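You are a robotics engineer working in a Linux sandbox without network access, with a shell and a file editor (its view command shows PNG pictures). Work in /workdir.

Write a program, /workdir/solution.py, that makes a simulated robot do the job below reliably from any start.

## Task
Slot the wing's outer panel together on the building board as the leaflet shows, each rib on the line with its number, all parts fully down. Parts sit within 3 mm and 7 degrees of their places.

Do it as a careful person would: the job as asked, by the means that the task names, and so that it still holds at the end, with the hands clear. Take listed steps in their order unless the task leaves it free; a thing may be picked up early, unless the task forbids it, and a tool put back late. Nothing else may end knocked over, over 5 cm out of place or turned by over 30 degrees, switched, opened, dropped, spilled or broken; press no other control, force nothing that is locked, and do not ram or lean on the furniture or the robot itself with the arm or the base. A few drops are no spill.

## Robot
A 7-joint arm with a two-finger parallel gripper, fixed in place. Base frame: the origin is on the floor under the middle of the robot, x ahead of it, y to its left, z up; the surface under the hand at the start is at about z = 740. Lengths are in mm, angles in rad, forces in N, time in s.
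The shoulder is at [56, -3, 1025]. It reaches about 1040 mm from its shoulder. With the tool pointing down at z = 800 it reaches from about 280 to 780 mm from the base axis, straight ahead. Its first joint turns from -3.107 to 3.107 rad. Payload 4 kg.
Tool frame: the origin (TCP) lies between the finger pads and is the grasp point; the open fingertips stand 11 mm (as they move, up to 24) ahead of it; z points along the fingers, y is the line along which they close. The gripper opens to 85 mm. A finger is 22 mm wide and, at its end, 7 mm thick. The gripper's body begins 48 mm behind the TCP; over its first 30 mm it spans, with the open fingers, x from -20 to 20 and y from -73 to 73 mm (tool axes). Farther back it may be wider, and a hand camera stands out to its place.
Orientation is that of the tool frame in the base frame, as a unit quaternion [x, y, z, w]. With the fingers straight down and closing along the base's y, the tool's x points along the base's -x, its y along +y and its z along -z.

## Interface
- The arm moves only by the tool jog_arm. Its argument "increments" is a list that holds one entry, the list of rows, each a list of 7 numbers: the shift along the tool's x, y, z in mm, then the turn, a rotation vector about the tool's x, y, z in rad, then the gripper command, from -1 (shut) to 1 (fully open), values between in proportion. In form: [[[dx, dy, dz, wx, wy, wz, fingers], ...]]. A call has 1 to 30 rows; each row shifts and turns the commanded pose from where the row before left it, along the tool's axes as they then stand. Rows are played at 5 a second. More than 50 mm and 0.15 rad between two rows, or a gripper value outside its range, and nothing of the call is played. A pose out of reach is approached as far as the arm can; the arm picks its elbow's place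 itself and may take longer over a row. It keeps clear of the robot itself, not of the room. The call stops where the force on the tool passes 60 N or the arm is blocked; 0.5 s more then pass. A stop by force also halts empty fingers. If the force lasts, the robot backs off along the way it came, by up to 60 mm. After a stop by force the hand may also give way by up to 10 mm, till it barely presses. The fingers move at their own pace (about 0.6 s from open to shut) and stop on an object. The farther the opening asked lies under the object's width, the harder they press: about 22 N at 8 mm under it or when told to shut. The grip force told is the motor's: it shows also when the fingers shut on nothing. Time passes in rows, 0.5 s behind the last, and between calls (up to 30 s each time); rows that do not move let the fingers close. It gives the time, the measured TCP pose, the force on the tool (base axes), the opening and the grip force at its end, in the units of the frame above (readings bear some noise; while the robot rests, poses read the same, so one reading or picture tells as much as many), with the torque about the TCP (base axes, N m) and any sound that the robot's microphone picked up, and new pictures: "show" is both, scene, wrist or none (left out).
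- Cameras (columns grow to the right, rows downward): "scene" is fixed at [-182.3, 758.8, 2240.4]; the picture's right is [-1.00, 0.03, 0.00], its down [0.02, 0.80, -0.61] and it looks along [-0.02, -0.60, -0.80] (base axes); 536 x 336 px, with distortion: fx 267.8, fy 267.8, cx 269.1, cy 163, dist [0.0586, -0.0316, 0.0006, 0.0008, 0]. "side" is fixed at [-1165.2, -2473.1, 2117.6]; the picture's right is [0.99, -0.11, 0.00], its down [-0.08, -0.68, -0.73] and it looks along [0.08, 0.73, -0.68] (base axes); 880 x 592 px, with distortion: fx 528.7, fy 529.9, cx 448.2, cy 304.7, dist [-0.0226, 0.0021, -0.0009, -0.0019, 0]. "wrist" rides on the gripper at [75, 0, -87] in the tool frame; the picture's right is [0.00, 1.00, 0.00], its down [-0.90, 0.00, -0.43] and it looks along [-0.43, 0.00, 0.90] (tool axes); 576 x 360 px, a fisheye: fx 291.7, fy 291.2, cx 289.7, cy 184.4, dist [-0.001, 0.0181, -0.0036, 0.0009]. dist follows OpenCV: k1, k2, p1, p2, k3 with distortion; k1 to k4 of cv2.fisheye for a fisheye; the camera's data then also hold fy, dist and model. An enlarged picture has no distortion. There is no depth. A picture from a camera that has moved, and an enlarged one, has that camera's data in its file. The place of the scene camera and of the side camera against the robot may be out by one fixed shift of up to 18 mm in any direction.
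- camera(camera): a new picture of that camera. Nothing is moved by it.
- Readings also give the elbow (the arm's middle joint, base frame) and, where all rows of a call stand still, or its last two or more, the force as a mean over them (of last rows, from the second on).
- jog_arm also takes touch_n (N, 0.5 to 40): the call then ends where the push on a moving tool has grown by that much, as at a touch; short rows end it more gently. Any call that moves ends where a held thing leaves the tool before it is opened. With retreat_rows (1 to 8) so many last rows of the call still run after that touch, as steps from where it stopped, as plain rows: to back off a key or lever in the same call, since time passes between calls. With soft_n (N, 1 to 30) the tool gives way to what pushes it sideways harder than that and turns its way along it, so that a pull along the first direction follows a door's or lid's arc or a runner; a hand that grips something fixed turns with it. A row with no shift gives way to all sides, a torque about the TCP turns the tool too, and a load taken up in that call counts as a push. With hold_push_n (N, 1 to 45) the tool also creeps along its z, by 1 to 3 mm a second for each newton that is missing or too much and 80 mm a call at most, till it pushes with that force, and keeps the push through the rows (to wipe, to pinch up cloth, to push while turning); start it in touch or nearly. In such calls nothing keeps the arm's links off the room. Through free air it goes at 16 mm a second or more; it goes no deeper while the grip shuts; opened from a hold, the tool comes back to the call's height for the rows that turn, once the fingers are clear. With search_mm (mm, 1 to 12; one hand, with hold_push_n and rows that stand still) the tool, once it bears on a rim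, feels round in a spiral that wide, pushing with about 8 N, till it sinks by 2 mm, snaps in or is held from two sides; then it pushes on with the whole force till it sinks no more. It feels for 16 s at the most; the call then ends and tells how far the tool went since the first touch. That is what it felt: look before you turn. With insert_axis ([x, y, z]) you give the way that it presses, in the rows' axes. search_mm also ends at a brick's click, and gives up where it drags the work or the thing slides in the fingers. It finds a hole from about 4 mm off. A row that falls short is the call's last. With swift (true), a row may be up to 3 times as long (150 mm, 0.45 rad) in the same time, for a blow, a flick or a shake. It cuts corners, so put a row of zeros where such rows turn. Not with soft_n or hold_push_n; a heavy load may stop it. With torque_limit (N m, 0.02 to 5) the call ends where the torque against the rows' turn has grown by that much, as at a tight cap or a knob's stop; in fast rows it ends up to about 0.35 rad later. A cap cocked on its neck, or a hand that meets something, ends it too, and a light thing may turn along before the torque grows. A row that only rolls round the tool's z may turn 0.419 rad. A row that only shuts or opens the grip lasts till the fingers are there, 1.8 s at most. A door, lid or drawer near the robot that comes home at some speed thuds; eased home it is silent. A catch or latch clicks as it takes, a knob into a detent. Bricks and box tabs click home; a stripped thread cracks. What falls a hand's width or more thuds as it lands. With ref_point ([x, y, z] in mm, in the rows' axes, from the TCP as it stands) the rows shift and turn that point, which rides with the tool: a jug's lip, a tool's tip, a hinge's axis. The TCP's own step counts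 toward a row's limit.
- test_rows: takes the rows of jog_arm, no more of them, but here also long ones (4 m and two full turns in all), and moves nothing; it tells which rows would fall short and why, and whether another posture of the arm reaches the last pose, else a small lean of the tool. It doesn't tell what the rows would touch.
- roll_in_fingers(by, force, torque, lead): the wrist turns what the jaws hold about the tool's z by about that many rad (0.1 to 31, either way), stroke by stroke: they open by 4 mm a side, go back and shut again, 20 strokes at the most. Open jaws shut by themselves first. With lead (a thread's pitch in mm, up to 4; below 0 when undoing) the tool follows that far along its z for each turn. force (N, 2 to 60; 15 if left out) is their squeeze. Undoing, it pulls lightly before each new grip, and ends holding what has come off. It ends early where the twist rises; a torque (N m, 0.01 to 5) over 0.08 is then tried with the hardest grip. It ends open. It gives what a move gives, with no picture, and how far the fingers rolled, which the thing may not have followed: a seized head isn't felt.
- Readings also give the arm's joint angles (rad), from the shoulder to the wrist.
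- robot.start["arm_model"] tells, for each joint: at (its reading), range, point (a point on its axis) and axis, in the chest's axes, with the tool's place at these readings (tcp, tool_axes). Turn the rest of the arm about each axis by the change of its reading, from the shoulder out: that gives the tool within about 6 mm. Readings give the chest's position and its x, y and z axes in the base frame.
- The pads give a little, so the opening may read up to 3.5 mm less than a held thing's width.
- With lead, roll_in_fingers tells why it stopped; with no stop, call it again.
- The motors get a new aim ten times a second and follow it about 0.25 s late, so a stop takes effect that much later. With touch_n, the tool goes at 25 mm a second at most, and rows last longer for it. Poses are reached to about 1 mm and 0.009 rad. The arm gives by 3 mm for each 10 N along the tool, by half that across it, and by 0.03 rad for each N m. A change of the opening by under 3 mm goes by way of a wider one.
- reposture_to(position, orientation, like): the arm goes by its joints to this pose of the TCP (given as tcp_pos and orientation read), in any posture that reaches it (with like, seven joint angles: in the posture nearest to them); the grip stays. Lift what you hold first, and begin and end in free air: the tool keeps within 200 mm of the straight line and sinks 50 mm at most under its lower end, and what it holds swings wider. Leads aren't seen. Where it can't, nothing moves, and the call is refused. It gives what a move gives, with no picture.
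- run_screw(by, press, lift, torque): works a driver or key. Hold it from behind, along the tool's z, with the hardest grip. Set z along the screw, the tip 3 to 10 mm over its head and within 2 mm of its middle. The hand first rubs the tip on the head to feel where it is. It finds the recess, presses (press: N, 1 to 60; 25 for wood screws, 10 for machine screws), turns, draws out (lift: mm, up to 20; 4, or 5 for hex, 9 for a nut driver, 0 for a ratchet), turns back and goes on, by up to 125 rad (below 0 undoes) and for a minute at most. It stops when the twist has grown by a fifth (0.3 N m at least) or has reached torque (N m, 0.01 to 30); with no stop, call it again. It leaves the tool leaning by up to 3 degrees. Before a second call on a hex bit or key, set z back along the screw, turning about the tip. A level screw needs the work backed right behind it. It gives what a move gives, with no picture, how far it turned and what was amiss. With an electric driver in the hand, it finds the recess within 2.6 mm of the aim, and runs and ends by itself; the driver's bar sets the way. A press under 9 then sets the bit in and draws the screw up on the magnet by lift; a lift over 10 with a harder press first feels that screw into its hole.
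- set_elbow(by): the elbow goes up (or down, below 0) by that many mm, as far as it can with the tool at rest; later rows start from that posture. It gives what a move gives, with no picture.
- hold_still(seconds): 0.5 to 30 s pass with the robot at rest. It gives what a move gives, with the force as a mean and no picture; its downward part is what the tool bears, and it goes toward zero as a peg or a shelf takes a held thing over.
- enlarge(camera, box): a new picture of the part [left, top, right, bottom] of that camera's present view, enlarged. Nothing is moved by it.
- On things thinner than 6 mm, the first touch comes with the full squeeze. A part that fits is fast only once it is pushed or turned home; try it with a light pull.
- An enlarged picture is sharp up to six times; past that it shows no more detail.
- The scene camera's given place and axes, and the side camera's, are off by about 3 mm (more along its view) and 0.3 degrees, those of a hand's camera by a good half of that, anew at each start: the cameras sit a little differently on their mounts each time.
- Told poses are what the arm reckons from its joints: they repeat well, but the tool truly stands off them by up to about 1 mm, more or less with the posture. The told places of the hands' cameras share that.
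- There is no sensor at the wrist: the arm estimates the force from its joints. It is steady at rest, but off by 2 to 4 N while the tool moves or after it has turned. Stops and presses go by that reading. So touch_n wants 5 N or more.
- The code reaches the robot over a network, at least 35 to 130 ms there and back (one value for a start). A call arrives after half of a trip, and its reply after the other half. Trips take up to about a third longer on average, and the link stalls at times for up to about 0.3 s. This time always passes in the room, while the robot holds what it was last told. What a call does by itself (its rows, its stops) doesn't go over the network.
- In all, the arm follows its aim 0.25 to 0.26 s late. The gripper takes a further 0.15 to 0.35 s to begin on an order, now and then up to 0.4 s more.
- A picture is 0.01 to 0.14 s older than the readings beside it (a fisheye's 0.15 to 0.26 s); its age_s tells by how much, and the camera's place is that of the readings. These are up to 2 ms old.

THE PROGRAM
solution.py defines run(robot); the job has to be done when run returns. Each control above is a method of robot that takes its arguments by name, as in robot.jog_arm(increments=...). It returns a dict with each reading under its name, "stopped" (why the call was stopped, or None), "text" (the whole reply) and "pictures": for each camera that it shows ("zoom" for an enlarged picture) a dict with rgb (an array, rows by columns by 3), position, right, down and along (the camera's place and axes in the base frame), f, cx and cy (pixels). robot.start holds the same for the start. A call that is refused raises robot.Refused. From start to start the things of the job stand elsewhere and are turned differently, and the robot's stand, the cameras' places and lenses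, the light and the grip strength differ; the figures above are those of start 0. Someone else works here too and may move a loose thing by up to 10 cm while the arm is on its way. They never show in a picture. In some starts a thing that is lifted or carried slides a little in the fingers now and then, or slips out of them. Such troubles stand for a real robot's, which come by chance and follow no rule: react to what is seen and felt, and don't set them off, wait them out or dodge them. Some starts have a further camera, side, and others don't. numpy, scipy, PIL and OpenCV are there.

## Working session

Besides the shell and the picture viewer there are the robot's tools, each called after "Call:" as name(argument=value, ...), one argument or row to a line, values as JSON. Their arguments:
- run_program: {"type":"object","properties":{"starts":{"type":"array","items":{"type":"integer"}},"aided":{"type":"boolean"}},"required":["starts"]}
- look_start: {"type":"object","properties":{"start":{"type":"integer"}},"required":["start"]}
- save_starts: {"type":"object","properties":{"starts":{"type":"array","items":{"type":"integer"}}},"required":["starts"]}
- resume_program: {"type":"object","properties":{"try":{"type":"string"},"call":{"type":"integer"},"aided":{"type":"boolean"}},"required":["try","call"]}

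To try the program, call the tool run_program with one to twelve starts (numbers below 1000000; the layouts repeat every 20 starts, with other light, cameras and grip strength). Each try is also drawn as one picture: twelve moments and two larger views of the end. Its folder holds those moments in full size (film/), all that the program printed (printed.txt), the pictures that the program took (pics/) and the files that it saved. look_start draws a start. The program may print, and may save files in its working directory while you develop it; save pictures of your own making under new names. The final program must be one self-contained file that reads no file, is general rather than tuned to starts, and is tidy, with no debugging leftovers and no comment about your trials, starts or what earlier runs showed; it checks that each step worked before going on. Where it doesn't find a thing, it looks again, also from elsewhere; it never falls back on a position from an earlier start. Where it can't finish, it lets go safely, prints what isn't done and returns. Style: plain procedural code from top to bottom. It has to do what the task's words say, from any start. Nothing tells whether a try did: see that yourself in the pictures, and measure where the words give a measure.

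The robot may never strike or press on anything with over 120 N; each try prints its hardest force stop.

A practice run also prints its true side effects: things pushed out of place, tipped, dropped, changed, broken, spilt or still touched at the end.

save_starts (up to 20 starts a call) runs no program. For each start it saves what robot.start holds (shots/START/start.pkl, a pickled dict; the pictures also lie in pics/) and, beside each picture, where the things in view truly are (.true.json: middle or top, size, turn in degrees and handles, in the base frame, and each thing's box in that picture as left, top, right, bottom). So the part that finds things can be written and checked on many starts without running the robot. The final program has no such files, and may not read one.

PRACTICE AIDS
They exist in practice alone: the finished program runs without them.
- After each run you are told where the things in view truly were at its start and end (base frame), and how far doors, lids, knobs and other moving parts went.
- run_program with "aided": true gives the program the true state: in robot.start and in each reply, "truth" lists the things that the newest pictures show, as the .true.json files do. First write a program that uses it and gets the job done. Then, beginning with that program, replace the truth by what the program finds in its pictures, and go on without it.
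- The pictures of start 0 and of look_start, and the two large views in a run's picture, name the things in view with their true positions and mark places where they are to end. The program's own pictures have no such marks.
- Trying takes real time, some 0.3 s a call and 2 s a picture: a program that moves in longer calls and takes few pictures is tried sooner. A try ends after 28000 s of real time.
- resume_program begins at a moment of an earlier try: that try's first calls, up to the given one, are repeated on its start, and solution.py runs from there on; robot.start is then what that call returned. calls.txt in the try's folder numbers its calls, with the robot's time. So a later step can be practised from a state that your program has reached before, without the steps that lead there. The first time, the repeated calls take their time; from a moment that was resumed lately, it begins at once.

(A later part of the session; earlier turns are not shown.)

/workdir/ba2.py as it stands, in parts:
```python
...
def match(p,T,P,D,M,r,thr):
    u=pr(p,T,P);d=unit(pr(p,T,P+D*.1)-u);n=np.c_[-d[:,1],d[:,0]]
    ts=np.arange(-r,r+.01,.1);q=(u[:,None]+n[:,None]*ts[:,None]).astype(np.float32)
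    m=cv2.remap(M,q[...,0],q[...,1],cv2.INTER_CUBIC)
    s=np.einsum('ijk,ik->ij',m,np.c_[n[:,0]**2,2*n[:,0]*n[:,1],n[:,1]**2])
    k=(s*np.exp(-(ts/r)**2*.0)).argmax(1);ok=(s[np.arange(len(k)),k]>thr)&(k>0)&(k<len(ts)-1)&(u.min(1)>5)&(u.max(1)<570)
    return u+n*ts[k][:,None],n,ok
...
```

```bash
cd /workdir && cat src/e_arm.py src/f_find.py src/g_job.py src/z_dev.py
```

```text
# ---------------------------------------------------------------- moving

SHOULDER = np.array([60.0, 0.0, 1025.0])
WRIST = (0, 0, -309.5)  # in the tool's frame
STRETCH = (258, 726)  # least and most distance from the shoulder to the wrist


def upright(position, yaw, pitch=0.0):
    """The tool pointing down, with its camera side towards yaw; pitch swings the fingers that way."""
    return frame(position, (0, 0, yaw)) @ frame(turn=(np.pi, 0, 0)) @ frame(turn=(0, pitch, 0))


def to_polar(pose):
    offset, yaw = pose[:3, 3] - SHOULDER, heading(pose[:3, 0])
    lean = twist(inv(upright(offset, yaw)) @ pose)[3:]
    return np.r_[norm(offset[:2]), heading(offset), offset[2], wrapped(yaw - heading(offset)), lean]


def from_polar(radius, azimuth, height, yaw, *lean):
    position = SHOULDER + (radius * np.cos(azimuth), radius * np.sin(azimuth), height)
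    return upright(position, azimuth + yaw) @ frame(turn=lean)


def overreach(pose):
    stretch = norm(moved(pose, WRIST) - SHOULDER)
    return stretch - np.clip(stretch, *STRETCH)


def lean_to_reach(pose, pivot):
    """The least turn about the pivot that brings a pose of the tool within the arm's reach."""
    axis = unit(np.cross(pose[:3, 3] - SHOULDER, (0, 0, 1))) * np.sign(overreach(pose))
    for angle in np.arange(0, 0.7, 0.005):
        if overreach(turn_about(pivot, angle * axis) @ pose) == 0:
            break
    return turn_about(pivot, angle * axis)


def take_reading(cell, reading):
    cell["reading"] = reading
    cell["tool"] = frame(reading["tcp_pos"], Rotation.from_quat(reading["orientation"]).as_rotvec())


def move(cell, *targets, pace=40, gap=None, rest=0):
    """Takes the tool through the targets, at pace mm a row, with the fingers set to this gap."""
    cell["gap"] = cell["gap"] if gap is None else gap
    poses = [cell["aim"]]
    for target in targets:
        start, end = to_polar(poses[-1]), to_polar(target)
        change = end - start
        length = norm(change[:3] * (1, max(start[0], end[0]), 1))
        count = int(max(length / pace, (abs(change[1] + change[3]) + norm(change[4:])) / 0.14)) + 1
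        poses += [from_polar(*place) for place in np.linspace(start, end, count + 1)[1:]]
    poses += poses[-1:] * rest
    rows = [[*twist(inv(a) @ b).tolist(), min(1.0, cell["gap"] / 42.5 - 1)] for a, b in zip(poses, poses[1:])]
    for first in range(0, len(rows), 30):
        take_reading(cell, cell["robot"].jog_arm(increments=[rows[first:first + 30]]))
        if cell["reading"]["stopped"]:
            cell["aim"] = cell["tool"]
            return False
    arrived = norm(cell["tool"][:3, 3] - poses[-1][:3, 3]) < 15
    cell["aim"] = poses[-1] if arrived else cell["tool"]
    return arrived


def miss(cell, target, points):
    """How far these points, which ride with the tool, are off sideways from where the target puts them."""
    return abs((moved(inv(target) @ cell["tool"], points) - points)[:, :2]).max()


def settle(cell, target, points, tolerance, tries=8):
    """The arm follows its aim only to about a millimetre, so the aim is trimmed till the tool is there."""
    for _ in range(tries):
        if miss(cell, target, points) < tolerance:
            return True
        trim = twist(inv(target) @ cell["aim"]) - 0.5 * twist(inv(target) @ cell["tool"])
        aim = target @ frame(trim[:3].clip(-1, 1), trim[3:].clip(-0.01, 0.01))
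        move(cell, raised(aim, 2), aim)
    return False


def tidy_posture(cell):
    """Brings the elbow back over the line from the shoulder to the hand, if it has wandered off."""
    if abs(cell["reading"]["joint angles"][2]) < 0.6:
        return
    move(cell, raised(cell["aim"], max(0, TABLE + 190 - cell["aim"][2, 3])))
    _, azimuth, _, yaw = to_polar(cell["aim"])[:4].tolist()
    try:
        take_reading(cell, cell["robot"].reposture_to(
            position=cell["aim"][:3, 3].tolist(), like=[azimuth, 0.4, 0, 1.6, 0, 1.1, yaw],
            orientation=Rotation.from_matrix(cell["aim"][:3, :3]).as_quat().tolist()))
    except cell["robot"].Refused:
        pass


# ---------------------------------------------------------------- looking

def photograph(cell, points=None, margin=12):
    """An enlarged picture from the hand camera that holds the points, or the widest useful one."""
    lens = cell["robot"].start["pictures"]["wrist"]
    size, centre = np.array(lens["rgb"].shape[1::-1]), np.array([lens["cx"], lens["cy"]])
    low, high = centre - 200, centre + 200
    if points is not None:
        rays = moved(inv(cell["tool"] @ MOUNT), points)
        pixels = centre + lens["f"] * unit(rays[:, :2]) * np.arccos(unit(rays)[:, 2:])
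        low, high = pixels.min(0) - margin, pixels.max(0) + margin
    low = low.clip((centre - 220).clip(0), size - 60)
    box = np.r_[low, high.clip(low + 60, np.minimum(centre + 220, size))]
    time.sleep(0.6)  # a picture is older than its readings, so the arm must have been at rest a while
    return cell["robot"].enlarge(camera="wrist", box=box.astype(int).tolist())["pictures"]["zoom"]


def view_of(cell, picture):
    told = camera_pose(picture)
    hand = (hand_shape(cell["reading"]["finger_gap"]), told @ inv(MOUNT))
    return make_view(picture, told @ cell["lens error"], cell["white"], [hand])


def vantage(point, yaw, distance, pitch=0.0, aside=0.0):
    """A pose of the tool from which the camera sees the point just over the fingers."""
    pose = upright((0, 0, 0), yaw, pitch)
    pose[:3, 3] = point - moved(pose @ MOUNT, distance * unit(np.array([aside, -0.12, 1])))
    return lean_to_reach(pose, point) @ pose


def go_high(cell, target, gap=None, rest=1):
    """Goes to the target without passing lower than a safe height on the way."""
    safe = TABLE + 105
    ends = [raised(pose, safe - pose[2, 3]) for pose in (cell["aim"], target) if pose[2, 3] < safe]
    return move(cell, *ends, target, gap=gap, rest=rest)


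def outward(axes, point):
    """The heading of whichever of these axes, either way round, points most nearly away from the robot."""
    return heading(max([*axes, *-np.array(axes)], key=lambda axis: axis[:2] @ (point - SHOULDER)[:2]))


def inspect(cell, model, pose, aside=0.0, margin=25, pitch=0.1):
    """Goes where the whole of a thing shows, and takes a view of it."""
    middle, length = moved(pose, model["middle"]), model["size"].max()
    across = pose[:3, int(model["size"][0] > 250)]
    go_high(cell, vantage(middle, outward([across], middle), min(250, 150 + 0.4 * length), pitch, aside), gap=0)
    return view_of(cell, photograph(cell, moved(pose, model["corners"]), margin))


# ---------------------------------------------------------------- finding things

ON_ITS_BASE = (3, 3, 0.7, 0.0005, 0.0005, 0.03)
ANYHOW = (2, 2, 3, 0.01, 0.01, 0.01)


def survey(cell, radius=440, offset=0.0):
    """Views from above in a fan over the table."""
    azimuths = np.radians([-35, 0, 35, 70]) + offset
    if abs(to_polar(cell["aim"])[1] - azimuths[0]) > abs(to_polar(cell["aim"])[1] - azimuths[-1]):
        azimuths = azimuths[::-1]
    pictures = []
    for azimuth in azimuths:
        go_high(cell, from_polar(radius, azimuth, TABLE + 370 - SHOULDER[2], 0, 0, 0.4, 0), gap=85)
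        pictures.append(photograph(cell))
    cell.setdefault("white", white_of(pictures))
    return [view_of(cell, picture) for picture in pictures]


def calibrate(cell):
    """Finds the board's exact pose, and how the camera sits on the hand, from views all round."""
    board, pairs = cell["board"], []
    for x, yaw, pitch, distance in ((-60, 1.5, 0, 170), (-70, 0, 0, 170), (20, 0, 0.5, 220),
                                    (110, 0, 0, 170), (100, -1.5, 0, 170), (20, -1.5, 0.5, 200)):
        go_high(cell, vantage(moved(board["pose"], (x, 20, 0)), heading(board["pose"][:3, 1]) + yaw, distance, pitch))
        view = view_of(cell, photograph(cell))
        pose, _ = search(board, board["pose"], [view], shift=6, turn=0.02)
        pose, agreement = fit(board["model"], pose, view, [], ANYHOW)
        note("cal", tw(inv(board["pose"]) @ pose), agreement)
        if agreement > 0.4:
            pairs.append((view["eye"], inv(view["eye"]) @ pose))
    if len(pairs) < 4:
        return False

    def mismatch(values):
        error, pose = frame(values[:3], values[3:6]), board["pose"] @ frame(values[6:9], values[9:])
        gaps = [twist(inv(pose) @ eye @ error @ seen) / (0.3, 0.3, 0.4, 0.0015, 0.0015, 0.001) for eye, seen in pairs]
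        return np.r_[np.ravel(gaps), values[:6] / (1.5, 1.5, 2.5, 0.003, 0.003, 0.003), pose[2, :2] / 0.001]

    values = least_squares(mismatch, np.zeros(12), loss="soft_l1", x_scale="jac").x
    note("lens", values * np.tile([1, 1, 1, 1e3, 1e3, 1e3], 2), abs(mismatch(values)).max())
    cell["lens error"] = frame(values[:3], values[3:6])
    board["pose"] = board["pose"] @ frame(values[6:9], values[9:])
    return True


def locate(cell, thing, height, views, others=()):
    """Finds a thing in the survey, then makes sure of it from right above. Gives its pose and that view."""
    model, ruled_out = thing["model"], []
    for _ in range(3):
        guess, rating = search(thing, frame((0, 0, height)), views, [*others, *ruled_out])
        if rating < 0.1:
            break
        middle = moved(guess, model["middle"])
        go_high(cell, vantage(middle, heading(middle - SHOULDER), 400, 0.35), gap=85)
        view = view_of(cell, photograph(cell, moved(guess, model["corners"]), 35))
        pose, rating = search(thing, guess, [view], others)
        pose, agreement = fit(model, pose, view, [], ON_ITS_BASE)
        note("locate", thing.get("name"), twist(pose), rating, agreement)
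        if rating > 0.2 and agreement > 0.35:
            return pose, view
        ruled_out.append((model, guess))
    return None, None


def find_strips(cell, views):
    strips = [part for part in cell["parts"].values() if "bay" in part]
    rack = {"model": group((part["model"], frame((0, part["bay"], 0))) for part in strips if part["paint"] == WOOD),
            "paint": WOOD}
    pose, _ = locate(cell, rack, TABLE + 12, views)
    for part in strips if pose is not None else []:
        part["pose"] = pose @ frame((0, part["bay"], 0))
    return pose is not None


def find_ribs(cell, views):
    """Finds the rack of ribs and tells them apart by their lengths."""
    ribs = [part for part in cell["parts"].values() if part["name"].startswith("rib")]
    bays = [frame((0, 28 * (k - 4.5), 0)) for k in range(-1, 11)]
    rack = {"model": group((ribs[7]["model"], bay) for bay in bays[1:-1]), "paint": WOOD}
    pose, view = locate(cell, rack, TABLE + 6, views)
    if pose is None:
        return False
    clues = cv2.GaussianBlur(clue_map(view, WOOD, []), (0, 0), 1.0)
    options = []
    for turned in (pose, pose @ turn_about(rack["model"]["middle"], (0, 0, np.pi))):
        slides = np.arange(-24, 24, 0.6)
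        places = np.array([[*turned[:2, :2] @ (slide, bay[1, 3] + side), 0]
                           for slide in slides for bay in bays for side in (-0.6, 0, 0.6)])
        table = np.array([ratings(top_marks(part["model"], turned, 200), places, [view], [clues]) for part in ribs])
        for slide, scores in zip(slides, table.reshape(10, len(slides), len(bays), 3).max(3).swapaxes(0, 1)):
            pairing = linear_sum_assignment(scores, maximize=True)
            options.append((scores[pairing].mean(), turned @ frame((slide, 0, 0)), pairing[1]))
    score, pose, order = max(options, key=lambda option: option[0])
    note("ribs", score, np.argsort(order) + 1)
    for part, k in zip(ribs, order):
        part["pose"] = pose @ bays[k]
    return True


# ---------------------------------------------------------------- fitting the parts

def neighbours(cell, part):
    return [(other["model"], other["pose"]) for other in [cell["board"], *cell["parts"].values()]
            if other is not part and other.get("pose") is not None]


def choose_grasp(cell, part):
    """The tool's pose on the part, leaning as little as the reach to both its places allows."""
    width, x, z = part["grip"]
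    places = (part["pose"], cell["board"]["pose"] @ part["home"])
    options = []
    for yaw, pitch in itertools.product((0, np.pi), np.arange(-0.3, 0.31, 0.02)):
        grasp = upright((x, 0, z), yaw, pitch) @ frame((0, 0, -finger_reach(width)))
        strain = sum(abs(overreach(raised(place @ grasp, 30))) for place in places)
        winding = max(abs(to_polar(place @ grasp)[3]) for place in places)
        options.append((strain + 150 * abs(pitch) + 20 * winding, grasp))
    return min(options, key=lambda option: option[0])[1]


def holding(cell, part):
    return cell["reading"]["finger_gap"] > 0.6 * part["grip"][0]


def pick(cell, part):
    model, width = part["model"], part["grip"][0]
    view = inspect(cell, model, part["pose"], aside=0.3 * (120 < model["size"][0] < 250))
    pose, rating = search(part, part["pose"], [view], shift=8, turn=0.03)
    pose, agreement = fit(model, pose, view, neighbours(cell, part), (1.5, 1, 0.5, 0.01, 0.002, 0.02))
    note("see", part["name"], tw(inv(part["pose"]) @ pose), rating, agreement)
    if rating < 0.3 or agreement < 0.4:
        trouble(cell, part, "not seen")
        return False
    part["pose"] = pose
    target = pose @ choose_grasp(cell, part)
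    move(cell, raised(target, 35), gap=width + 6)
    move(cell, target, pace=8, rest=1)
    settle(cell, target, np.array([[0, 0, 20]]), 0.5, 3)
    before = cell["tool"]
    move(cell, gap=0, rest=3)
    note("grasp", tw(inv(target) @ before), tw(inv(target) @ cell["tool"]), cell["reading"]["finger_gap"], cell["reading"]["contact_force"])
    held = inv(cell["tool"]) @ pose
    planned = inv(target) @ pose
    slip = twist(inv(planned @ frame((part["grip"][1], 0, 0))) @ held @ frame((part["grip"][1], 0, 0)))
    part["held"] = planned @ frame(slip[:3] * (1, 0, 1)) @ turn_about((part["grip"][1], 0, 0), slip[3:] * (0, 1, 0))
    move(cell, raised(cell["aim"], 30), pace=10)
    note("lifted", cell["reading"]["finger_gap"], cell["reading"]["grip_force"], cell["reading"]["stopped"])
    if not holding(cell, part):
        trouble(cell, part, "lost in lift")
    return holding(cell, part)


def height_over(cell, target):
    return cell["tool"][2, 3] - target[2, 3]


def lower(cell, aim):
    """Steps down towards the aim till the arm lags behind, which means that it bears on something."""
    while True:
        level = max(height_over(cell, aim) - 4.5, -3.5)
        free = move(cell, raised(aim, level), pace=5)
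        if not free or height_over(cell, aim) - level > 2.2 or level == -3.5:
            note(" down", level, tw(inv(aim) @ cell["tool"]), cell["reading"]["contact_force"])
            return height_over(cell, aim)


def seat(cell, target):
    """Lowers the held part, and feels about for the way in where it meets something."""
    height = lower(cell, target)
    for nudge in ((1, 0, 0), (0, 1, 0), (-1, 0, 0), (0, -1, 0), (1.8, 0.6, 0), (-1.8, -0.6, 0), (-0.6, 1.8, 0), (0.6, -1.8, 0)):
        if height < 1.2:
            break
        move(cell, raised(target, height + 2), raised(target @ frame(nudge), height + 2))
        height = lower(cell, target @ frame(nudge))
        if height > 1.2:
            move(cell, raised(target @ frame(-1.5 * np.array(nudge)), height - 2), pace=1.2)
            height = lower(cell, target)
    return height


def place(cell, part):
    board, model = cell["board"], part["model"]
    width, x, z = part["grip"]
    hover = part["hover"]
    target = board["pose"] @ part["home"] @ inv(part["held"])
    lean = lean_to_reach(raised(target, hover), moved(board["pose"] @ part["home"], (x, -width / 2, 0)))
    go_high(cell, raised(lean @ target, hover))
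    note("carried", cell["reading"]["finger_gap"], cell["reading"]["stopped"])
    if not holding(cell, part):
        return trouble(cell, part, "lost in carry")
    sight = min(95, model["size"][0] / 2 + 25)
    view = view_of(cell, photograph(cell, moved(cell["tool"], [(-10, -35, 25), (-10, 35, 25), (sight, 0, 25)])))
    tool = view["screens"][0][1]
    pose, agreement = fit(model, tool @ part["held"], view, [], (2.5, 0.3, 1, 0.01, 0.01, 0.005), (x, 0, z))
    note("held", part["name"], tw(inv(tool @ part["held"]) @ pose), agreement)
    part["held"] = inv(tool) @ pose
    around = neighbours(cell, part)[1:] + [(model, pose)]
    site, agreement = fit(board["model"], board["pose"], view, around, (0.5, 0.5, 0.3, 0.001, 0.001, 0.002), moved(part["home"], (x, 0, 0)))
    note("site", tw(inv(board["pose"] @ part["home"]) @ site @ part["home"]), agreement)
    target = lean @ site @ part["home"] @ inv(part["held"])
    height = seat(cell, target)
    note("seated", part["name"], height)
    move(cell, raised(target, height - 0.5))
    move(cell, gap=width + 6, rest=3)
    move(cell, raised(cell["aim"], 30), pace=15)
    home = board["pose"] @ part["home"]
    view = inspect(cell, model, home, aside=0.3 * (120 < model["size"][0] < 250))
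    part["pose"], agreement = fit(model, home, view, neighbours(cell, part), (1.5, 1, 2, 0.02, 0.02, 0.01))
    note("check", part["name"], tw(inv(home) @ part["pose"]), agreement, cell["reading"]["time"])


def run(robot):
    cell = {"robot": robot, "gap": 85, "lens error": np.eye(4), "parts": kit(),
            "board": {"model": building_board(), "paint": RED}}
    take_reading(cell, robot.start)
    cell["aim"] = cell["tool"]
    tidy_posture(cell)
    views = survey(cell)
    cell["board"]["pose"], _ = search(cell["board"], frame((0, 0, TABLE + 14)), views)
    calibrate(cell)
    find_strips(cell, views)
    find_ribs(cell, views)
    parts = cell["parts"]
    for name, hover in zip(parts, [36, 29, 15, 15] + [22] * 10 + [20, 12, 20, 10, 10]):
        parts[name]["hover"] = hover
    for part in parts.values():
        if "pose" not in part:
            part["pose"], _ = locate(cell, part, TABLE + {"brace": 4, "servo tray": 14, "servo": 0}[part["name"]], views, neighbours(cell, part))
        if part["pose"] is None:
            continue
        tidy_posture(cell)
        if pick(cell, part):
            place(cell, part)
    go_high(cell, raised(cell["aim"], 60))


# ---- development hooks
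import pickle,time,traceback
np.set_printoptions(suppress=True,precision=2,linewidth=200)
_LOG=open('notes.txt','w');_PICS=[];_FITS=[];_CELL={}
def tw(T): return twist(T)*[1,1,1,1e3,1e3,1e3]
def note(*a):
    print(f'[{len(_PICS)-1}]',*[round(float(x),2) if isinstance(x,(float,np.floating)) else x for x in a],file=_LOG,flush=True)
_view_of=view_of
def view_of(cell,picture):
    v=_view_of(cell,picture);v['n']=len(_PICS);_CELL['c']=cell
    _PICS.append(dict(pic={**picture,'rgb':cv2.imencode('.png',picture['rgb'])[1]},eye=v['eye'],white=cell['white'],gap=cell['reading']['finger_gap'],tool=v['screens'][0][1],time=cell['reading']['time'],
        poses={k:p.get('pose') for k,p in {**cell['parts'],'board':cell['board']}.items()}))
    return v
_fit=fit
def fit(model,pose,views,*a,**k):
    r=_fit(model,pose,views,*a,**k);c=_CELL['c']
    name=next((n for n,p in {**c['parts'],'board':c['board']}.items() if p['model'] is model),None)
    _FITS.append((views['n'],name,pose,r[0],r[1]))
    return r
_take=take_reading
def take_reading(cell,r):
    _take(cell,r);_CELL['calls']=_CELL.get('calls',-1)+1
    if r.get('stopped') or 'sound' in r.get('text','') : note('EVENT',r['time'],r.get('stopped'),r['tcp_pos'],r['finger_gap'],r['contact_force'],{k:v for k,v in r.items() if 'sound' in k or 'hear' in k})
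def trouble(cell,part,why):
    note('TROUBLE',part['name'],why,cell['reading']['time'],cell['reading']['tcp_pos'],twist(part['pose']),repr(cell['reading']['text'][:600]))
    p=cell['tool'][:3,3].copy();p[2]=760
    go_high(cell,vantage(p,heading(p-SHOULDER),330,.35),gap=85);view_of(cell,photograph(cell))
    r=cell['robot'].camera(camera='scene')
    note('TRUTH',[(t['name'],t['centre'],t['yaw'],t['tilt']) for t in r.get('truth',[])])
_run=run
def run(robot):
    t=time.process_time()
    try:_run(robot)
    except Exception: note(traceback.format_exc());print('CRASH')
    note('cpu',time.process_time()-t)
    pickle.dump((_PICS,_FITS),open('log.pkl','wb'))
```

```bash
cd /workdir && ls runs | tail -15; for s in 9 11; do echo "=== $s"; cut -c1-230 runs/010_*_$s/notes.txt 2>/dev/null | head -90; done; ls runs/010* -d
```

```text
007_start9
008_start0
009_start0
010_start1
010_start10
010_start11
010_start12
010_start2
010_start3
010_start4
010_start5
010_start6
010_start7
010_start8
010_start9
=== 9
=== 11
runs/010_start1
runs/010_start10
runs/010_start11
runs/010_start12
runs/010_start2
runs/010_start3
runs/010_start4
runs/010_start5
runs/010_start6
runs/010_start7
runs/010_start8
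runs/010_start9
```

```bash
cd /workdir && cut -c1-200 runs/010_start9/notes.txt | grep -v TRUTH | head -90; ls runs/010_start9; cat runs/010_start9/printed.txt | head
```

```text
[4] cal [-3.75 -1.28  4.44 -0.05 -1.62 -1.55] 0.85
[5] cal [ 0.67  0.89  4.39 -0.89 -0.94 -1.58] 0.85
[6] cal [ 0.63 -1.14  5.41 -0.58 -1.4  -1.16] 0.8
[7] cal [ 0.83  0.74  4.13 -1.23 -1.39 -1.2 ] 0.82
[8] cal [ 3.19 -3.13  3.98  0.08 -0.97 -1.62] 0.87
[9] cal [ 1.25 -3.51  5.8   0.09 -0.37 -1.37] 0.79
[9] lens [-0.95  1.81  4.34  0.5  -0.16  0.08 -0.31 -2.56  1.09 -0.09 -0.87 -1.53] 1.74
[10] locate None [159.96 406.39 751.73   0.    -0.    -0.79] 0.79 0.75
[11] locate None [615.23 280.57 745.86   0.    -0.     0.84] 0.6 0.59
[11] ribs 0.56 [ 5  9  2  7  3 10  6  1  8  4]
[12] see main spar [-0.41  0.22  0.2  -1.13 -0.56  0.04] 0.62 0.76
[12] grasp [-0.44  0.35 -1.14 -1.11  0.59 -4.5 ] [-0.8   0.28 -0.94 -1.11  0.59 -0.04] 4.2 [0.0, -0.3, -2.0]
[12] lifted 4.2 22.2 None
[12] carried 4.2 None
[13] held main spar [-0.16  0.09 -0.19 -2.44  4.96 -0.52] 0.82
[13] site [-0.05 -0.21  0.08  0.03 -0.12 -0.28] 0.89
[13]  down 33.27 [  0.38   2.35 -35.47   3.01  -3.56   0.2 ] [0.7, 0.6, -3.6]
[13]  down 32.17 [  0.31   2.28 -34.37   1.16  -2.8    0.21] [-0.4, 2.0, -1.1]
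[13]  down 22.67 [  0.09   1.83 -24.87   3.01  -3.56   0.2 ] [-0.7, -0.1, -1.2]
[13]  down 21.87 [  0.44   1.75 -24.27  -0.68  -2.03   0.22] [-0.7, 0.6, -1.7]
[13]  down 17.27 [  0.47   1.6  -19.57  -0.68  -2.03   0.22] [0.4, -0.4, -0.9]
[13]  down 19.16 [  0.61   1.75 -21.46   1.16  -2.8    0.21] [-2.5, -0.4, -0.7]
[13]  down 16.87 [  0.61   1.74 -19.27   0.09  -0.19   2.83] [-0.3, -0.6, -1.3]
[13]  down 16.57 [ -0.02   2.11 -18.87  -0.68  -2.04   2.83] [0.3, -0.7, -0.4]
[13]  down 12.07 [  0.07   2.16 -14.46   0.09  -0.19   2.83] [0.4, 1.2, -0.8]
[13]  down 13.88 [ -1.11   2.48 -17.27  -1.     2.43   0.22] [2.1, -2.4, -1.3]
[13]  down 13.07 [ -0.22   2.16 -15.66  -1.45  -3.88   0.22] [-1.9, 0.2, -1.6]
[13]  down 15.56 [  1.28   1.78 -18.76  -1.45  -3.88   0.22] [-1.1, 1.7, -0.4]
[13]  down 9.47 [ -0.13   2.08 -11.76   1.17  -2.8    2.82] [-1.6, 0.3, -1.2]
[13]  down 8.96 [  0.26   2.05 -11.56  -1.     2.43   0.22] [-1.7, -0.2, 0.0]
[13]  down 7.07 [ 0.31  1.37 -9.97  0.08 -0.18  0.22] [-3.4, -0.9, -0.5]
[13]  down 3.48 [ 0.08  1.82 -5.77  0.08 -0.18  0.22] [-0.3, 0.3, -1.3]
[13]  down -1.13 [ 0.35  0.36 -1.37  6.39 -0.63  0.2 ] [-2.1, -1.4, 0.2]
[13] seated main spar 1.37
[14] check main spar [ -0.45  -0.1   -0.47 -30.96  -2.45  -0.42] 0.7 136.4
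[15] see rear spar [-0.69  1.    0.27  0.27 -0.81 -0.25] 0.74 0.74
[15] grasp [-0.2   0.55 -1.17  4.74  1.16 -0.34] [-0.13  0.62 -1.27  4.74  1.16 -0.34] 4.2 [-1.2, 1.9, -1.5]
[15] lifted 4.2 22.5 None
[15] carried 4.2 None
[16] held rear spar [ 0.41  0.09 -0.82 -1.15  0.41 -0.7 ] 0.88
[16] site [-0.14 -0.18  0.27 -0.2  -0.23 -0.48] 0.88
[16]  down 19.53 [ -0.18   1.74 -22.03  -0.99   1.11   0.19] [-0.8, 0.8, -1.3]
[16]  down 16.13 [ -0.62   1.88 -18.73  -0.23   2.96   0.19] [0.9, 1.1, -1.1]
[16]  down 9.63 [  0.17   1.66 -12.03  -0.99   1.11   0.19] [0.8, 1.8, -1.5]
[16]  down 11.53 [  0.17   1.37 -13.73  -0.99   1.11   0.19] [-0.5, 1.5, -1.1]
[16]  down 7.13 [ 0.32  1.66 -9.53 -0.99  1.11  0.19] [-1.3, 2.9, -0.8]
[16]  down 6.63 [ 0.33  1.94 -9.23 -0.99  1.11  0.19] [-0.1, 0.9, 1.2]
[16]  down 4.53 [ 0.39  2.44 -7.93 -3.61  0.03  0.19] [1.7, 0.2, 2.2]
[16]  down 7.73 [  0.24   1.88 -10.03  -0.23   2.96   0.19] [0.6, 0.1, -0.9]
[16]  down 3.33 [ 0.32  2.36 -7.53 -3.61  0.03  0.19] [0.7, -0.1, 2.1]
[16]  down 6.93 [ -1.41   1.98 -10.53  -3.16   6.34  -1.66] [1.1, -1.6, -1.2]
[16]  down 4.33 [-0.11  1.94 -7.53 -2.84  1.88  0.19] [0.7, -1.0, 0.0]
[16]  down 7.33 [  1.2    2.19 -10.73  -2.53  -2.58   0.19] [-1.3, 2.7, 0.0]
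[16]  down 6.83 [ 0.39  2.15 -9.13 -0.99  1.11  0.19] [0.6, -0.6, -1.3]
[16]  down 6.63 [ 0.07  1.7  -8.93 -0.99  1.11  0.19] [-1.8, -0.3, -2.7]
[16]  down 4.93 [ 0.39  1.59 -7.73  1.62  2.2  -1.66] [-1.0, -0.5, -1.2]
[16]  down 7.54 [-0.36  2.26 -9.73 -0.23  2.96 -1.66] [0.7, 0.0, -2.3]
[16]  down 3.53 [ 0.46  2.36 -7.53 -2.84  1.88 -1.66] [-0.1, 0.3, -0.1]
[16] seated rear spar 7.53
[17] check rear spar [-0.62  0.27 -0.7  10.2  -1.81  1.75] 0.68 204.9
[18] see leading edge [-0.04  1.14  0.18 -3.42  0.05  0.06] 1.05 0.96
[18] grasp [ 0.32  1.4  -1.28 -3.41 -0.02  1.82] [ 0.53  1.04 -1.98 -1.56 -0.78  1.82] 9.5 [-1.3, -0.9, 0.2]
[18] lifted 0.0 20.6 None
[18] TROUBLE leading edge lost in lift 219.9 [193.5, 439.1, 810.0] [192.57 439.02 751.92  -0.     0.    -0.79] "time: 219.9\ntcp_pos: [193.5, 439.1, 810.0]\norientation: [0.384, 0.924, 0.0, 0.0]\ncont
[19] carried 84.7 None
[20] held leading edge [-0.   -0.13  0.06  0.47  0.37  2.22] 0.5
[20] site [-0.17 -0.15  0.2   0.01 -0.01 -0.42] 0.9
[20]  down 12.58 [  0.4    1.63 -15.39  -0.58   2.03  -0.28] [-0.3, 0.2, -1.1]
[20]  down 15.49 [  0.18   1.44 -18.59  -0.58   2.03  -0.28] [-0.3, 1.5, -3.9]
[20]  down 15.18 [  0.27   1.34 -18.49  -0.58   2.03  -0.28] [0.4, 1.4, -3.4]
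[20]  down 18.78 [ -0.05   1.18 -21.79  -0.58   2.03  -0.28] [-0.1, 0.9, -2.2]
[20]  down 18.08 [ -0.09   1.11 -21.28  -0.58   2.03  -0.28] [-0.3, 2.3, -2.2]
[20]  down 19.18 [ -0.02   1.44 -21.78  -0.58   2.03  -0.28] [-0.3, 1.8, -2.6]
[20]  down 17.88 [  0.24   2.04 -20.69  -0.58   2.03  -0.28] [-1.5, 0.9, -0.6]
[20]  down 21.18 [  0.14   1.48 -23.98  -0.58   2.03  -0.28] [-1.6, 1.6, 0.5]
[20]  down 20.38 [ -0.02   1.19 -23.08  -0.58   2.03  -0.28] [-1.5, 0.5, -1.1]
[20]  down 21.09 [ -0.16   1.77 -23.49  -0.58   2.03  -0.28] [0.8, 1.3, -1.8]
[20]  down 20.28 [ -0.31   1.18 -23.48  -0.58   2.03  -0.28] [0.2, 1.1, -1.6]
[20]  down 24.48 [ -0.06   1.58 -27.48  -0.58   2.03  -0.28] [-0.7, 1.0, -0.6]
[20]  down 23.28 [  0.11   1.33 -25.88  -0.58   2.03  -0.28] [0.0, 0.6, -1.6]
[20]  down 23.78 [  0.52   1.08 -26.29  -0.58   2.03  -0.28] [-0.5, -0.7, -1.4]
[20]  down 22.68 [ -0.24   1.25 -25.18  -0.58   2.03  -0.28] [-1.5, -1.4, -0.7]
[20]  down 25.48 [  0.41   1.46 -27.89  -0.58   2.03  -0.28] [0.8, 1.4, -1.0]
[20]  down 24.28 [  0.59   1.7  -26.79  -0.58   2.03  -0.28] [2.0, 1.8, -0.7]
[20] seated leading edge 26.78
[21] check leading edge [ -0.09   1.9   -0.88 -29.5    5.62  -0.63] 0.66 271.0
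[22] see trailing edge [ 0.02  2.14  0.27 -3.26  0.05 -1.23] 1.08 1.0
[22] grasp [ 0.34 -0.06 -1.76 -0.63  1.06  1.3 ] [ 1.19 -0.08 -7.66 -3.56  4.44 -1.32] 0.0 [-3.1, -1.8, 8.9]
[22] EVENT 283.9 stopped in row 4: the held thing left the tool; the commanded pose is now the measured one [229.9, 477.5, 793.3] 0.0 [0.1, 0.4, -0.6] {}
[22] lifted 0.0 20.6 stopped in row 4: the held thing left the tool; the commanded pose is now the measured one
calls.txt
film
film.png
log.pkl
notes.txt
pics
printed.txt
solution.py
```

```bash
cd /workdir && for s in 1 2 3 4 5 6 7 8 9 10 11 12; do echo "== $s"; grep -E "EVENT|TROUBLE" runs/010_start$s/notes.txt | cut -c1-130; done
```

```text
== 1
[21] EVENT 243.0 stopped in row 4: the held thing left the tool; the commanded pose is now the measured one [300.7, 460.3, 792.0] 
[21] TROUBLE trailing edge lost in lift 243.0 [300.7, 460.3, 792.0] [300.16 459.42 752.43   0.    -0.    -0.75] "time: 243.0\ntcp_
== 2
== 3
== 4
== 5
== 6
[22] EVENT 254.8 stopped in row 1: the held thing left the tool; the commanded pose is now the measured one [319.8, 641.0, 788.5] 
== 7
[21] EVENT 268.2 stopped in row 4: the held thing left the tool; the commanded pose is now the measured one [301.5, 477.5, 794.9] 
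[21] TROUBLE trailing edge lost in lift 268.2 [301.5, 477.5, 794.9] [301.04 477.15 752.05  -0.     0.    -0.79] "time: 268.2\ntcp_
== 8
== 9
[18] TROUBLE leading edge lost in lift 219.9 [193.5, 439.1, 810.0] [192.57 439.02 751.92  -0.     0.    -0.79] "time: 219.9\ntcp_p
[22] EVENT 283.9 stopped in row 4: the held thing left the tool; the commanded pose is now the measured one [229.9, 477.5, 793.3] 
[22] TROUBLE trailing edge lost in lift 283.9 [229.9, 477.5, 793.3] [230.12 476.44 752.    -0.     0.    -0.79] "time: 283.9\ntcp_
[47] TROUBLE rib 8 lost in lift 538.2 [558.9, 363.9, 809.0] [542.66 345.84 746.01  -0.    -0.     0.84] "time: 538.2\ntcp_pos: [55
== 10
[21] EVENT 264.9 stopped in row 3: the held thing left the tool; the commanded pose is now the measured one [182.7, 510.2, 788.6] 
[21] TROUBLE trailing edge lost in lift 264.9 [182.7, 510.2, 788.6] [182.01 509.74 752.28  -0.     0.    -0.75] "time: 264.9\ntcp_
== 11
[21] TROUBLE trailing edge lost in lift 256.2 [259.6, 493.4, 807.9] [259.19 492.81 751.1   -0.01   0.    -0.76] "time: 256.2\ntcp_
[34] EVENT 506.8 stopped in row 7: the held thing left the tool; the commanded pose is now the measured one [475.1, 515.2, 844.5] 
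[34] TROUBLE rib 4 lost in carry 506.8 [475.1, 515.2, 844.5] [538.81 380.08 745.52  -0.    -0.     0.82] "time: 506.8\ntcp_pos: [4
[42] EVENT 648.5 stopped in row 14: the held thing left the tool; the commanded pose is now the measured one [404.0, 561.6, 828.4]
[42] TROUBLE rib 7 lost in carry 648.5 [404.0, 561.6, 828.4] [668.58 258.3  745.37   0.01   0.     0.84] "time: 648.5\ntcp_pos: [4
== 12
```

```bash
cd /workdir && python3 - <<'E'
import re,glob
for s in range(1,13):
    out=[]
    for l in open(f'runs/010_start{s}/notes.txt'):
        m=re.match(r'\[(\d+)\] held (.*?) \[(.*)\] (.*)',l)
        if m:
            v=[float(x) for x in m[3].split()]
            if abs(v[0])>1.3 or abs(v[2])>1.1 or abs(v[4])>15 or abs(v[3])>25 or float(m[4])<0.65: out.append(f'   [{m[1]}] {m[2]} {v} {m[4]}')
    print(s);print('\n'.join(out))
E
```

```text
1
   [23] trailing edge [-0.0, 0.45, -0.46, -4.33, -1.67, -4.24] 0.5
   [65] servo [0.16, -0.01, 0.93, -2.36, -10.23, 0.42] 0.58
2
   [28] rib 2 [-3.15, 0.23, 0.31, 2.36, -4.15, -3.17] 0.86
   [64] servo [0.84, -0.08, -0.43, -4.95, -6.62, -1.15] 0.54
3
   [43] rib 7 [0.55, -0.13, 1.13, -4.62, -6.8, 0.39] 1.0
4

5

6
   [56] brace [-1.32, 0.1, -0.11, 2.29, -0.14, -1.23] 0.73
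   [64] servo [-0.46, 0.12, 0.3, 6.72, 1.5, 0.6] 0.6
7
   [23] trailing edge [0.0, 0.2, -0.25, -1.86, 0.09, 0.22] 0.5
   [29] rib 2 [-1.99, -0.08, 0.52, 1.24, -6.43, -1.39] 0.94
   [65] servo [1.35, 0.17, -0.63, -0.65, -3.18, -1.38] 0.7
8
   [28] rib 2 [1.38, 0.2, 0.06, 10.49, -1.31, -1.86] 0.84
   [43] rib 7 [1.74, 0.17, 0.76, 9.88, -6.28, -2.43] 0.93
   [64] servo [-0.78, -0.34, -1.86, -6.49, 3.97, -0.3] 0.89
9
   [20] leading edge [-0.0, -0.13, 0.06, 0.47, 0.37, 2.22] 0.5
   [24] trailing edge [-0.0, 1.09, -0.93, -10.68, 0.44, 2.62] 0.47
   [39] rib 5 [-1.42, 0.32, -0.1, 3.32, 1.48, -0.22] 0.81
   [45] rib 7 [-0.61, 0.07, -1.88, 3.91, 9.19, -1.48] 0.97
   [49] rib 8 [-0.21, 0.46, -0.15, 6.37, 1.16, 1.79] 0.6
10
   [23] trailing edge [-0.0, 0.81, -0.9, -7.51, -0.8, -1.98] 0.39
11
   [13] main spar [1.6, -0.03, 0.64, 2.01, -2.43, -0.64] 0.8
   [23] trailing edge [0.0, -0.31, 0.4, 2.88, 0.33, 0.71] 0.5
   [26] rib 1 [2.24, 0.02, 0.49, 10.55, 2.64, -12.06] 0.82
   [59] servo tray [-0.13, -0.09, 0.4, -4.8, 25.26, 1.52] 0.92
12
   [43] rib 7 [0.76, 0.16, 1.87, 4.72, -1.99, -1.48] 0.99
   [52] rib 10 [3.45, 0.27, 0.19, 6.45, 3.54, -2.97] 0.71
   [64] servo [0.83, 0.1, 0.12, -4.69, -1.61, -0.52] 0.62
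   [67] top spar [-0.01, 0.02, -1.15, -0.25, -7.28, 0.84] 1.0
```

```bash
cd /workdir && python3 - <<'E'
import re,glob
for s in range(1,13):
    seat=[];chk=[]
    for l in open(f'runs/010_start{s}/notes.txt'):
        m=re.match(r'\[(\d+)\] seated (.*) (\S+)',l)
        if m: seat.append(f'{m[2][:3]+m[2][-2:]}:{float(m[3]):.1f}')
    print(s,' '.join(seat))
E
grep -E "grasp" runs/010_start11/notes.txt | cut -c1-200 | head -20; grep -E "lifted" runs/010_start*/notes.txt | awk '{print $1,$4}' | sed 's/.notes.txt:\[[0-9]*\]//' | awk '{a[$1]=a[$1]" "$2} END{for(k in a)print k,a[k]}' | cut -c1-100
```

```text
1 maiar:0.1 reaar:0.2 leage:4.1 trage:-3.5 rib 1:0.0 rib 2:-0.1 rib 3:-0.8 rib 4:0.5 rib 5:-0.7 rib 6:0.0 rib 7:0.2 rib 8:0.4 rib 9:0.4 rib10:-0.3 brace:-0.3 seray:0.2 servo:-0.5 topar:-1.0 thiap:-0.8
2 maiar:0.1 reaar:-0.6 leage:0.7 trage:-0.1 rib 1:0.0 rib 2:9.2 rib 3:3.2 rib 4:0.6 rib 5:0.5 rib 6:0.2 rib 7:0.2 rib 8:0.5 rib 9:1.2 rib10:-0.6 brace:18.9 seray:0.1 servo:-0.8 topar:6.7 thiap:4.6
3 maiar:7.8 reaar:7.2 leage:0.0 trage:-0.1 rib 1:0.2 rib 2:0.3 rib 3:0.0 rib 4:-0.8 rib 5:-0.3 rib 6:-0.3 rib 7:8.3 rib 8:-1.1 rib 9:7.4 rib10:-1.1 brace:0.1 seray:8.4 servo:14.7 topar:-0.7 thiap:-0.3
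4 maiar:-0.0 reaar:-0.8 leage:-0.0 trage:0.3 rib 1:-0.2 rib 2:-0.1 rib 3:-0.5 rib 4:0.4 rib 5:-0.2 rib 6:0.2 rib 7:0.2 rib 8:0.3 rib 9:0.1 rib10:-0.3 brace:-0.1 seray:0.6 servo:-0.2 topar:-1.0 thiap:-0.5
5 maiar:-0.9 reaar:0.2 leage:0.2 trage:0.0 rib 1:0.5 rib 2:0.1 rib 3:-0.4 rib 4:0.1 rib 5:0.3 rib 6:1.1 rib 7:0.2 rib 8:0.2 rib 9:0.8 rib10:0.1 brace:0.3 seray:0.3 servo:-0.4 topar:-0.5 thiap:-0.6
6 maiar:0.3 reaar:0.1 leage:-0.5 trage:6.1 rib 1:1.0 rib 2:-0.2 rib 3:-0.4 rib 4:-0.6 rib 5:-0.4 rib 6:0.7 rib 7:0.3 rib 8:-0.0 rib 9:0.2 rib10:0.1 brace:-0.1 seray:-0.1 servo:0.2 topar:-0.7 thiap:-0.1
7 maiar:8.4 reaar:8.6 leage:9.3 trage:-4.1 rib 1:2.4 rib 2:4.6 rib 3:0.2 rib 4:-0.2 rib 5:-0.8 rib 6:0.7 rib 7:1.0 rib 8:-0.4 rib 9:0.3 rib10:0.3 brace:0.1 seray:0.3 servo:-1.1 topar:-0.3 thiap:-0.5
8 maiar:7.7 reaar:1.2 leage:0.1 trage:2.1 rib 1:-0.2 rib 2:-1.0 rib 3:-0.6 rib 4:-0.6 rib 5:-0.2 rib 6:0.4 rib 7:1.1 rib 8:8.4 rib 9:10.2 rib10:-0.3 brace:2.4 seray:0.5 servo:-0.7 topar:1.8 thiap:1.0
9 maiar:1.4 reaar:7.5 leage:26.8 trage:-4.4 rib 1:0.3 rib 2:-0.1 rib 3:-0.4 rib 4:-0.2 rib 5:18.0 rib 6:0.1 rib 7:0.2 rib 8:-3.1 rib 9:12.4 rib10:12.0 brace:0.2 seray:11.8 servo:3.3 topar:-0.7 thiap:1.3
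10 maiar:-0.1 reaar:6.0 leage:0.5 trage:-4.0 rib 1:0.5 rib 2:-0.4 rib 3:-0.5 rib 4:-0.5 rib 5:-0.3 rib 6:0.7 rib 7:0.1 rib 8:0.3 rib 9:0.7 rib10:0.6 brace:-0.2 seray:0.3 servo:-1.4 topar:-0.4 thiap:-0.3
11 maiar:12.3 reaar:53.5 leage:45.5 trage:52.1 rib 1:27.6 rib 2:9.4 rib 3:9.7 rib 5:7.7 rib 6:7.8 rib 8:-0.3 rib 9:2.3 rib10:0.2 brace:7.7 seray:-1.0 servo:-2.1 topar:6.5 thiap:0.6
12 maiar:0.7 reaar:0.0 leage:-0.3 trage:0.0 rib 1:-0.2 rib 2:0.2 rib 3:-0.4 rib 4:-0.2 rib 5:-0.4 rib 6:0.8 rib 7:1.8 rib 8:-0.1 rib 9:-0.3 rib10:8.7 brace:-0.1 seray:0.4 servo:-0.3 topar:6.0 thiap:0.8
[12] grasp [ 0.19  0.14 -1.56 -0.24  0.49  1.54] [ 0.19  0.14 -1.46 -0.24  0.49  1.54] 4.1 [-0.8, 1.0, 0.2]
[15] grasp [ 0.23  0.17 -1.97  1.09 -2.13 -0.11] [ 0.23  0.17 -1.97  1.09 -2.13 -0.11] 4.1 [-0.7, 3.9, -0.1]
[18] grasp [ 0.54  0.34 -2.32  3.9  -2.22  3.24] [ 0.25  0.33 -3.22 -4.27 -1.11  1.38] 9.2 [1.1, 2.3, 3.1]
[21] grasp [-0.09 -0.08 -2.26  1.95 -2.92 -0.41] [ 0.94  1.39 -9.27 -5.47  0.06 -0.41] 0.0 [0.2, 0.6, 9.2]
[25] grasp [0.06 0.56 0.35 1.8  0.86 1.03] [0.04 0.56 0.44 1.8  0.86 1.03] 2.8 [2.3, 2.7, 0.8]
[28] grasp [ 0.37 -0.12  0.21  2.68  1.56  3.67] [ 0.81  0.03 -0.17  2.68  1.56  3.67] 2.8 [2.3, 6.6, 0.5]
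[31] grasp [ 0.25 -0.22  0.48  3.64 -2.03 -4.47] [-0.04 -0.09  0.18  4.14  6.9  -1.85] 2.8 [2.6, 4.4, -0.1]
[34] grasp [-0.14 -0.42  0.52  3.94  1.44 -6.24] [-0.07 -0.35  0.32  3.93  1.44  2.7 ] 2.8 [2.1, 4.8, 1.3]
[36] grasp [-1.93  3.91 -2.14  2.26  1.46  0.02] [-1.51  4.06 -1.84  3.3   4.08  0.02] 2.8 [2.7, 5.2, -0.6]
[39] grasp [-0.33  3.02 -1.42 -3.59  0.32  3.51] [-0.33  3.02 -1.32 -3.59  0.32  3.51] 2.8 [2.0, 4.7, -0.2]
[42] grasp [-1.47  3.5  -1.57  2.64  4.88 -2.95] [-1.74  3.35 -1.67  1.44 -2.24 -2.92] 2.8 [1.6, 5.8, -0.2]
[44] grasp [ 0.64 -0.2  -0.68 -0.91  0.9   4.82] [ 0.58 -0.27 -0.48 -0.09 -0.92  4.82] 2.8 [2.7, 5.3, -1.7]
[47] grasp [ 0.26 -0.37 -0.37  1.26  1.56 -0.05] [ 0.03 -0.03 -0.17  1.26  1.56 -0.05] 2.8 [2.6, 6.4, 0.3]
[50] grasp [ 0.01 -0.25 -0.04  1.61  1.49  7.1 ] [ 0.03 -0.53  0.66  1.61  1.49  7.1 ] 2.8 [1.9, 6.6, 0.2]
[54] grasp [-0.28 -0.34 -0.2   1.94 -3.02 -4.6 ] [-0.29 -0.34 -0.1   1.94 -3.02 -4.6 ] 2.8 [0.9, 6.7, -1.2]
[58] grasp [ 0.33 -0.14 -0.31  3.44  0.9  -2.55] [ 0.33 -0.   -0.31  3.44  0.9  -2.55] 37.9 [1.5, 5.3, 1.8]
[62] grasp [-0.24  0.26 -0.27 -2.69 -2.33  1.72] [-0.24  0.26 -0.27 -2.69 -2.33  1.72] 12.0 [1.6, 5.3, -0.7]
[65] grasp [ 0.14 -0.34 -0.06  2.72 -2.19 -4.38] [ 0.22 -0.4  -0.36  2.72 -2.19 -4.38] 6.0 [2.1, 1.9, -1.7]
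[68] grasp [ 0.27 -0.1  -0.08  2.74 -2.54  1.97] [ 0.27 -0.09 -0.18  2.74 -2.54  1.97] 4.8 [0.3, 3.8, 0.8]
runs/010_start10  30.5 31.0 34.9 28.0 30.5 30.4 30.5 29.9 30.3 30.3 30.0 30.2 29.5 30.0 29.7 34.5 35
runs/010_start11  33.0 33.1 36.8 29.6 31.4 31.8 32.3 32.2 32.6 32.5 32.3 31.6 32.0 32.3 31.7 37.2 37
runs/010_start12  31.1 31.0 35.1 35.2 30.1 30.3 30.1 30.2 30.0 29.9 29.6 30.6 29.8 30.0 30.0 34.5 35
runs/010_start1  21.2 21.2 24.7 20.8 20.4 20.6 21.0 20.2 20.4 20.4 20.1 20.1 20.1 20.1 20.2 24.9 25.
runs/010_start2  18.6 18.7 22.0 21.6 17.0 17.7 17.7 17.4 17.4 18.3 18.0 16.8 17.7 17.6 17.1 21.8 21.
runs/010_start3  19.3 19.5 22.6 22.9 18.5 18.5 18.8 17.9 18.5 18.5 18.6 18.5 18.4 18.4 18.4 22.9 22.
runs/010_start4  26.2 26.7 30.8 31.1 26.2 25.9 26.2 26.5 26.0 26.1 26.9 25.5 27.0 26.0 25.7 30.7 30.
runs/010_start5  30.1 29.9 33.3 33.7 29.4 29.1 29.2 29.4 29.0 29.4 29.3 28.8 29.1 28.7 28.5 33.8 33.
runs/010_start6  28.1 27.3 32.1 31.4 27.3 27.0 27.0 27.4 27.2 27.6 28.1 27.4 27.2 26.8 26.9 31.0 31.
runs/010_start7  30.0 29.7 33.9 27.2 29.1 29.1 29.3 29.6 28.7 28.8 29.6 29.1 29.4 28.6 29.2 33.0 33.
runs/010_start8  22.1 21.9 25.5 25.9 21.6 22.0 21.2 21.3 21.2 21.3 21.7 20.8 21.6 21.2 21.6 25.8 25.
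runs/010_start9  22.2 22.5 20.6 20.6 21.5 21.2 21.2 21.3 20.5 21.0 21.6 21.0 21.1 21.3 21.2 25.6 26.
```

```bash
cd /workdir && head -c 900 runs/010_start11/calls.txt; wc runs/010_start11/calls.txt; cat show.py; cat dv.py | head -50
```

```text
1 4.4 s jog_arm
2 5.1 s enlarge
3 7.3 s jog_arm
4 8.0 s enlarge
5 10.2 s jog_arm
6 10.9 s enlarge
7 13.1 s jog_arm
8 13.8 s enlarge
9 22.9 s jog_arm
10 24.3 s jog_arm
11 25.0 s enlarge
12 29.0 s jog_arm
13 29.7 s enlarge
14 32.3 s jog_arm
15 33.0 s enlarge
16 35.5 s jog_arm
17 36.1 s enlarge
18 40.1 s jog_arm
19 40.8 s enlarge
20 43.6 s jog_arm
21 44.3 s enlarge
22 52.3 s jog_arm
23 53.0 s enlarge
24 60.4 s jog_arm
25 61.1 s enlarge
26 68.1 s jog_arm
27 68.8 s enlarge
28 72.1 s jog_arm
29 73.9 s jog_arm
30 74.9 s jog_arm
31 75.9 s jog_arm
32 77.5 s jog_arm
33 78.9 s jog_arm
34 81.3 s jog_arm
35 82.0 s enlarge
36 83.0 s jog_arm
37 83.8 s jog_arm
38 84.6 s jog_arm
39 85.6 s jog_arm
40 86.4 s jog_arm
41 87.2 s jog_arm
42 88.0 s jog_arm
43 89.2 s jog_arm
44 89.9 s jog_arm
45 90.9 s jog_arm
46 91.7 s jog_arm
47 92.5 s jog_arm
48 93.7 s jog_arm
49 94.5 s jog_arm
50 95.3 s jog_arm
51 96.3 s jog  841  3364 16707 runs/010_start11/calls.txt
from dv import *
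import sys
K=kit();K['board']={'model':building_board(),'paint':RED}
def load(run):
    P,F=pickle.load(open(f'runs/{run}/log.pkl','rb'));return P,F
def getview(e):
    p={**e['pic'],'rgb':cv2.imdecode(e['pic']['rgb'],1)}
    v=make_view(p,e['eye'],e['white'],[(hand_shape(e['gap']),e['tool'])]);v['rgb']=p['rgb'];v['tool']=e['tool'];return v
if __name__=='__main__':
    # show.py cols scale overlay run:n,n,n run:n ...
    c=int(sys.argv[1]);sc=float(sys.argv[2]);ov=int(sys.argv[3]);ims=[];lab=[]
    import glob
    for a in sys.argv[4:]:
        run,ns=a.split(':');P,F=load(run)
        for n in [m for x in ns.split(',') for m in (range(int(x.split('-')[0]),int(x.split('-')[-1])+1))]:
            if n>=len(P): continue
            v=getview(P[n]);im=up(v['rgb'],sc,.85)
            for m,name,p0,p1,q in F:
                if m==n and name and ov: draw(im,v,K[name]['model'],p1,sc=sc,col=(0,255,0) if name!='board' else (255,0,255))
            ims.append(im);lab.append(f'{run[9:]}:{n}')
    mont(ims,c,labels=lab)
from dev import *
from core import *
import core,time
np.set_printoptions(suppress=True,precision=2,linewidth=180)
def tool_of(r): return frame(r['tcp_pos'],Rotation.from_quat(r['orientation']).as_rotvec())
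def tw(T): return twist(T)*[1,1,1,1e3,1e3,1e3]
def draw(img,view,model,pose,obst=(),col=(0,255,0),sc=1):
    for kind in('edges','ink'):
        if kind not in model: continue
        s=in_sight(model[kind],pose,view,[(model,pose),*obst]);T=inv(view['eye'])@pose
        a=to_pixels(view,moved(T,s[:,0]-.5*s[:,1]));b=to_pixels(view,moved(T,s[:,0]+.5*s[:,1]))
        for p,q in zip(a,b): cv2.line(img,tuple(np.rint(((p+.5)*sc-.5)*16).astype(int).tolist()),tuple(np.rint(((q+.5)*sc-.5)*16).astype(int).tolist()),col,1,cv2.LINE_AA,4)
    return img
def up(rgb,sc,g=.75): return np.ascontiguousarray(cv2.resize(bright(rgb,g),None,fx=sc,fy=sc,interpolation=cv2.INTER_CUBIC))
```

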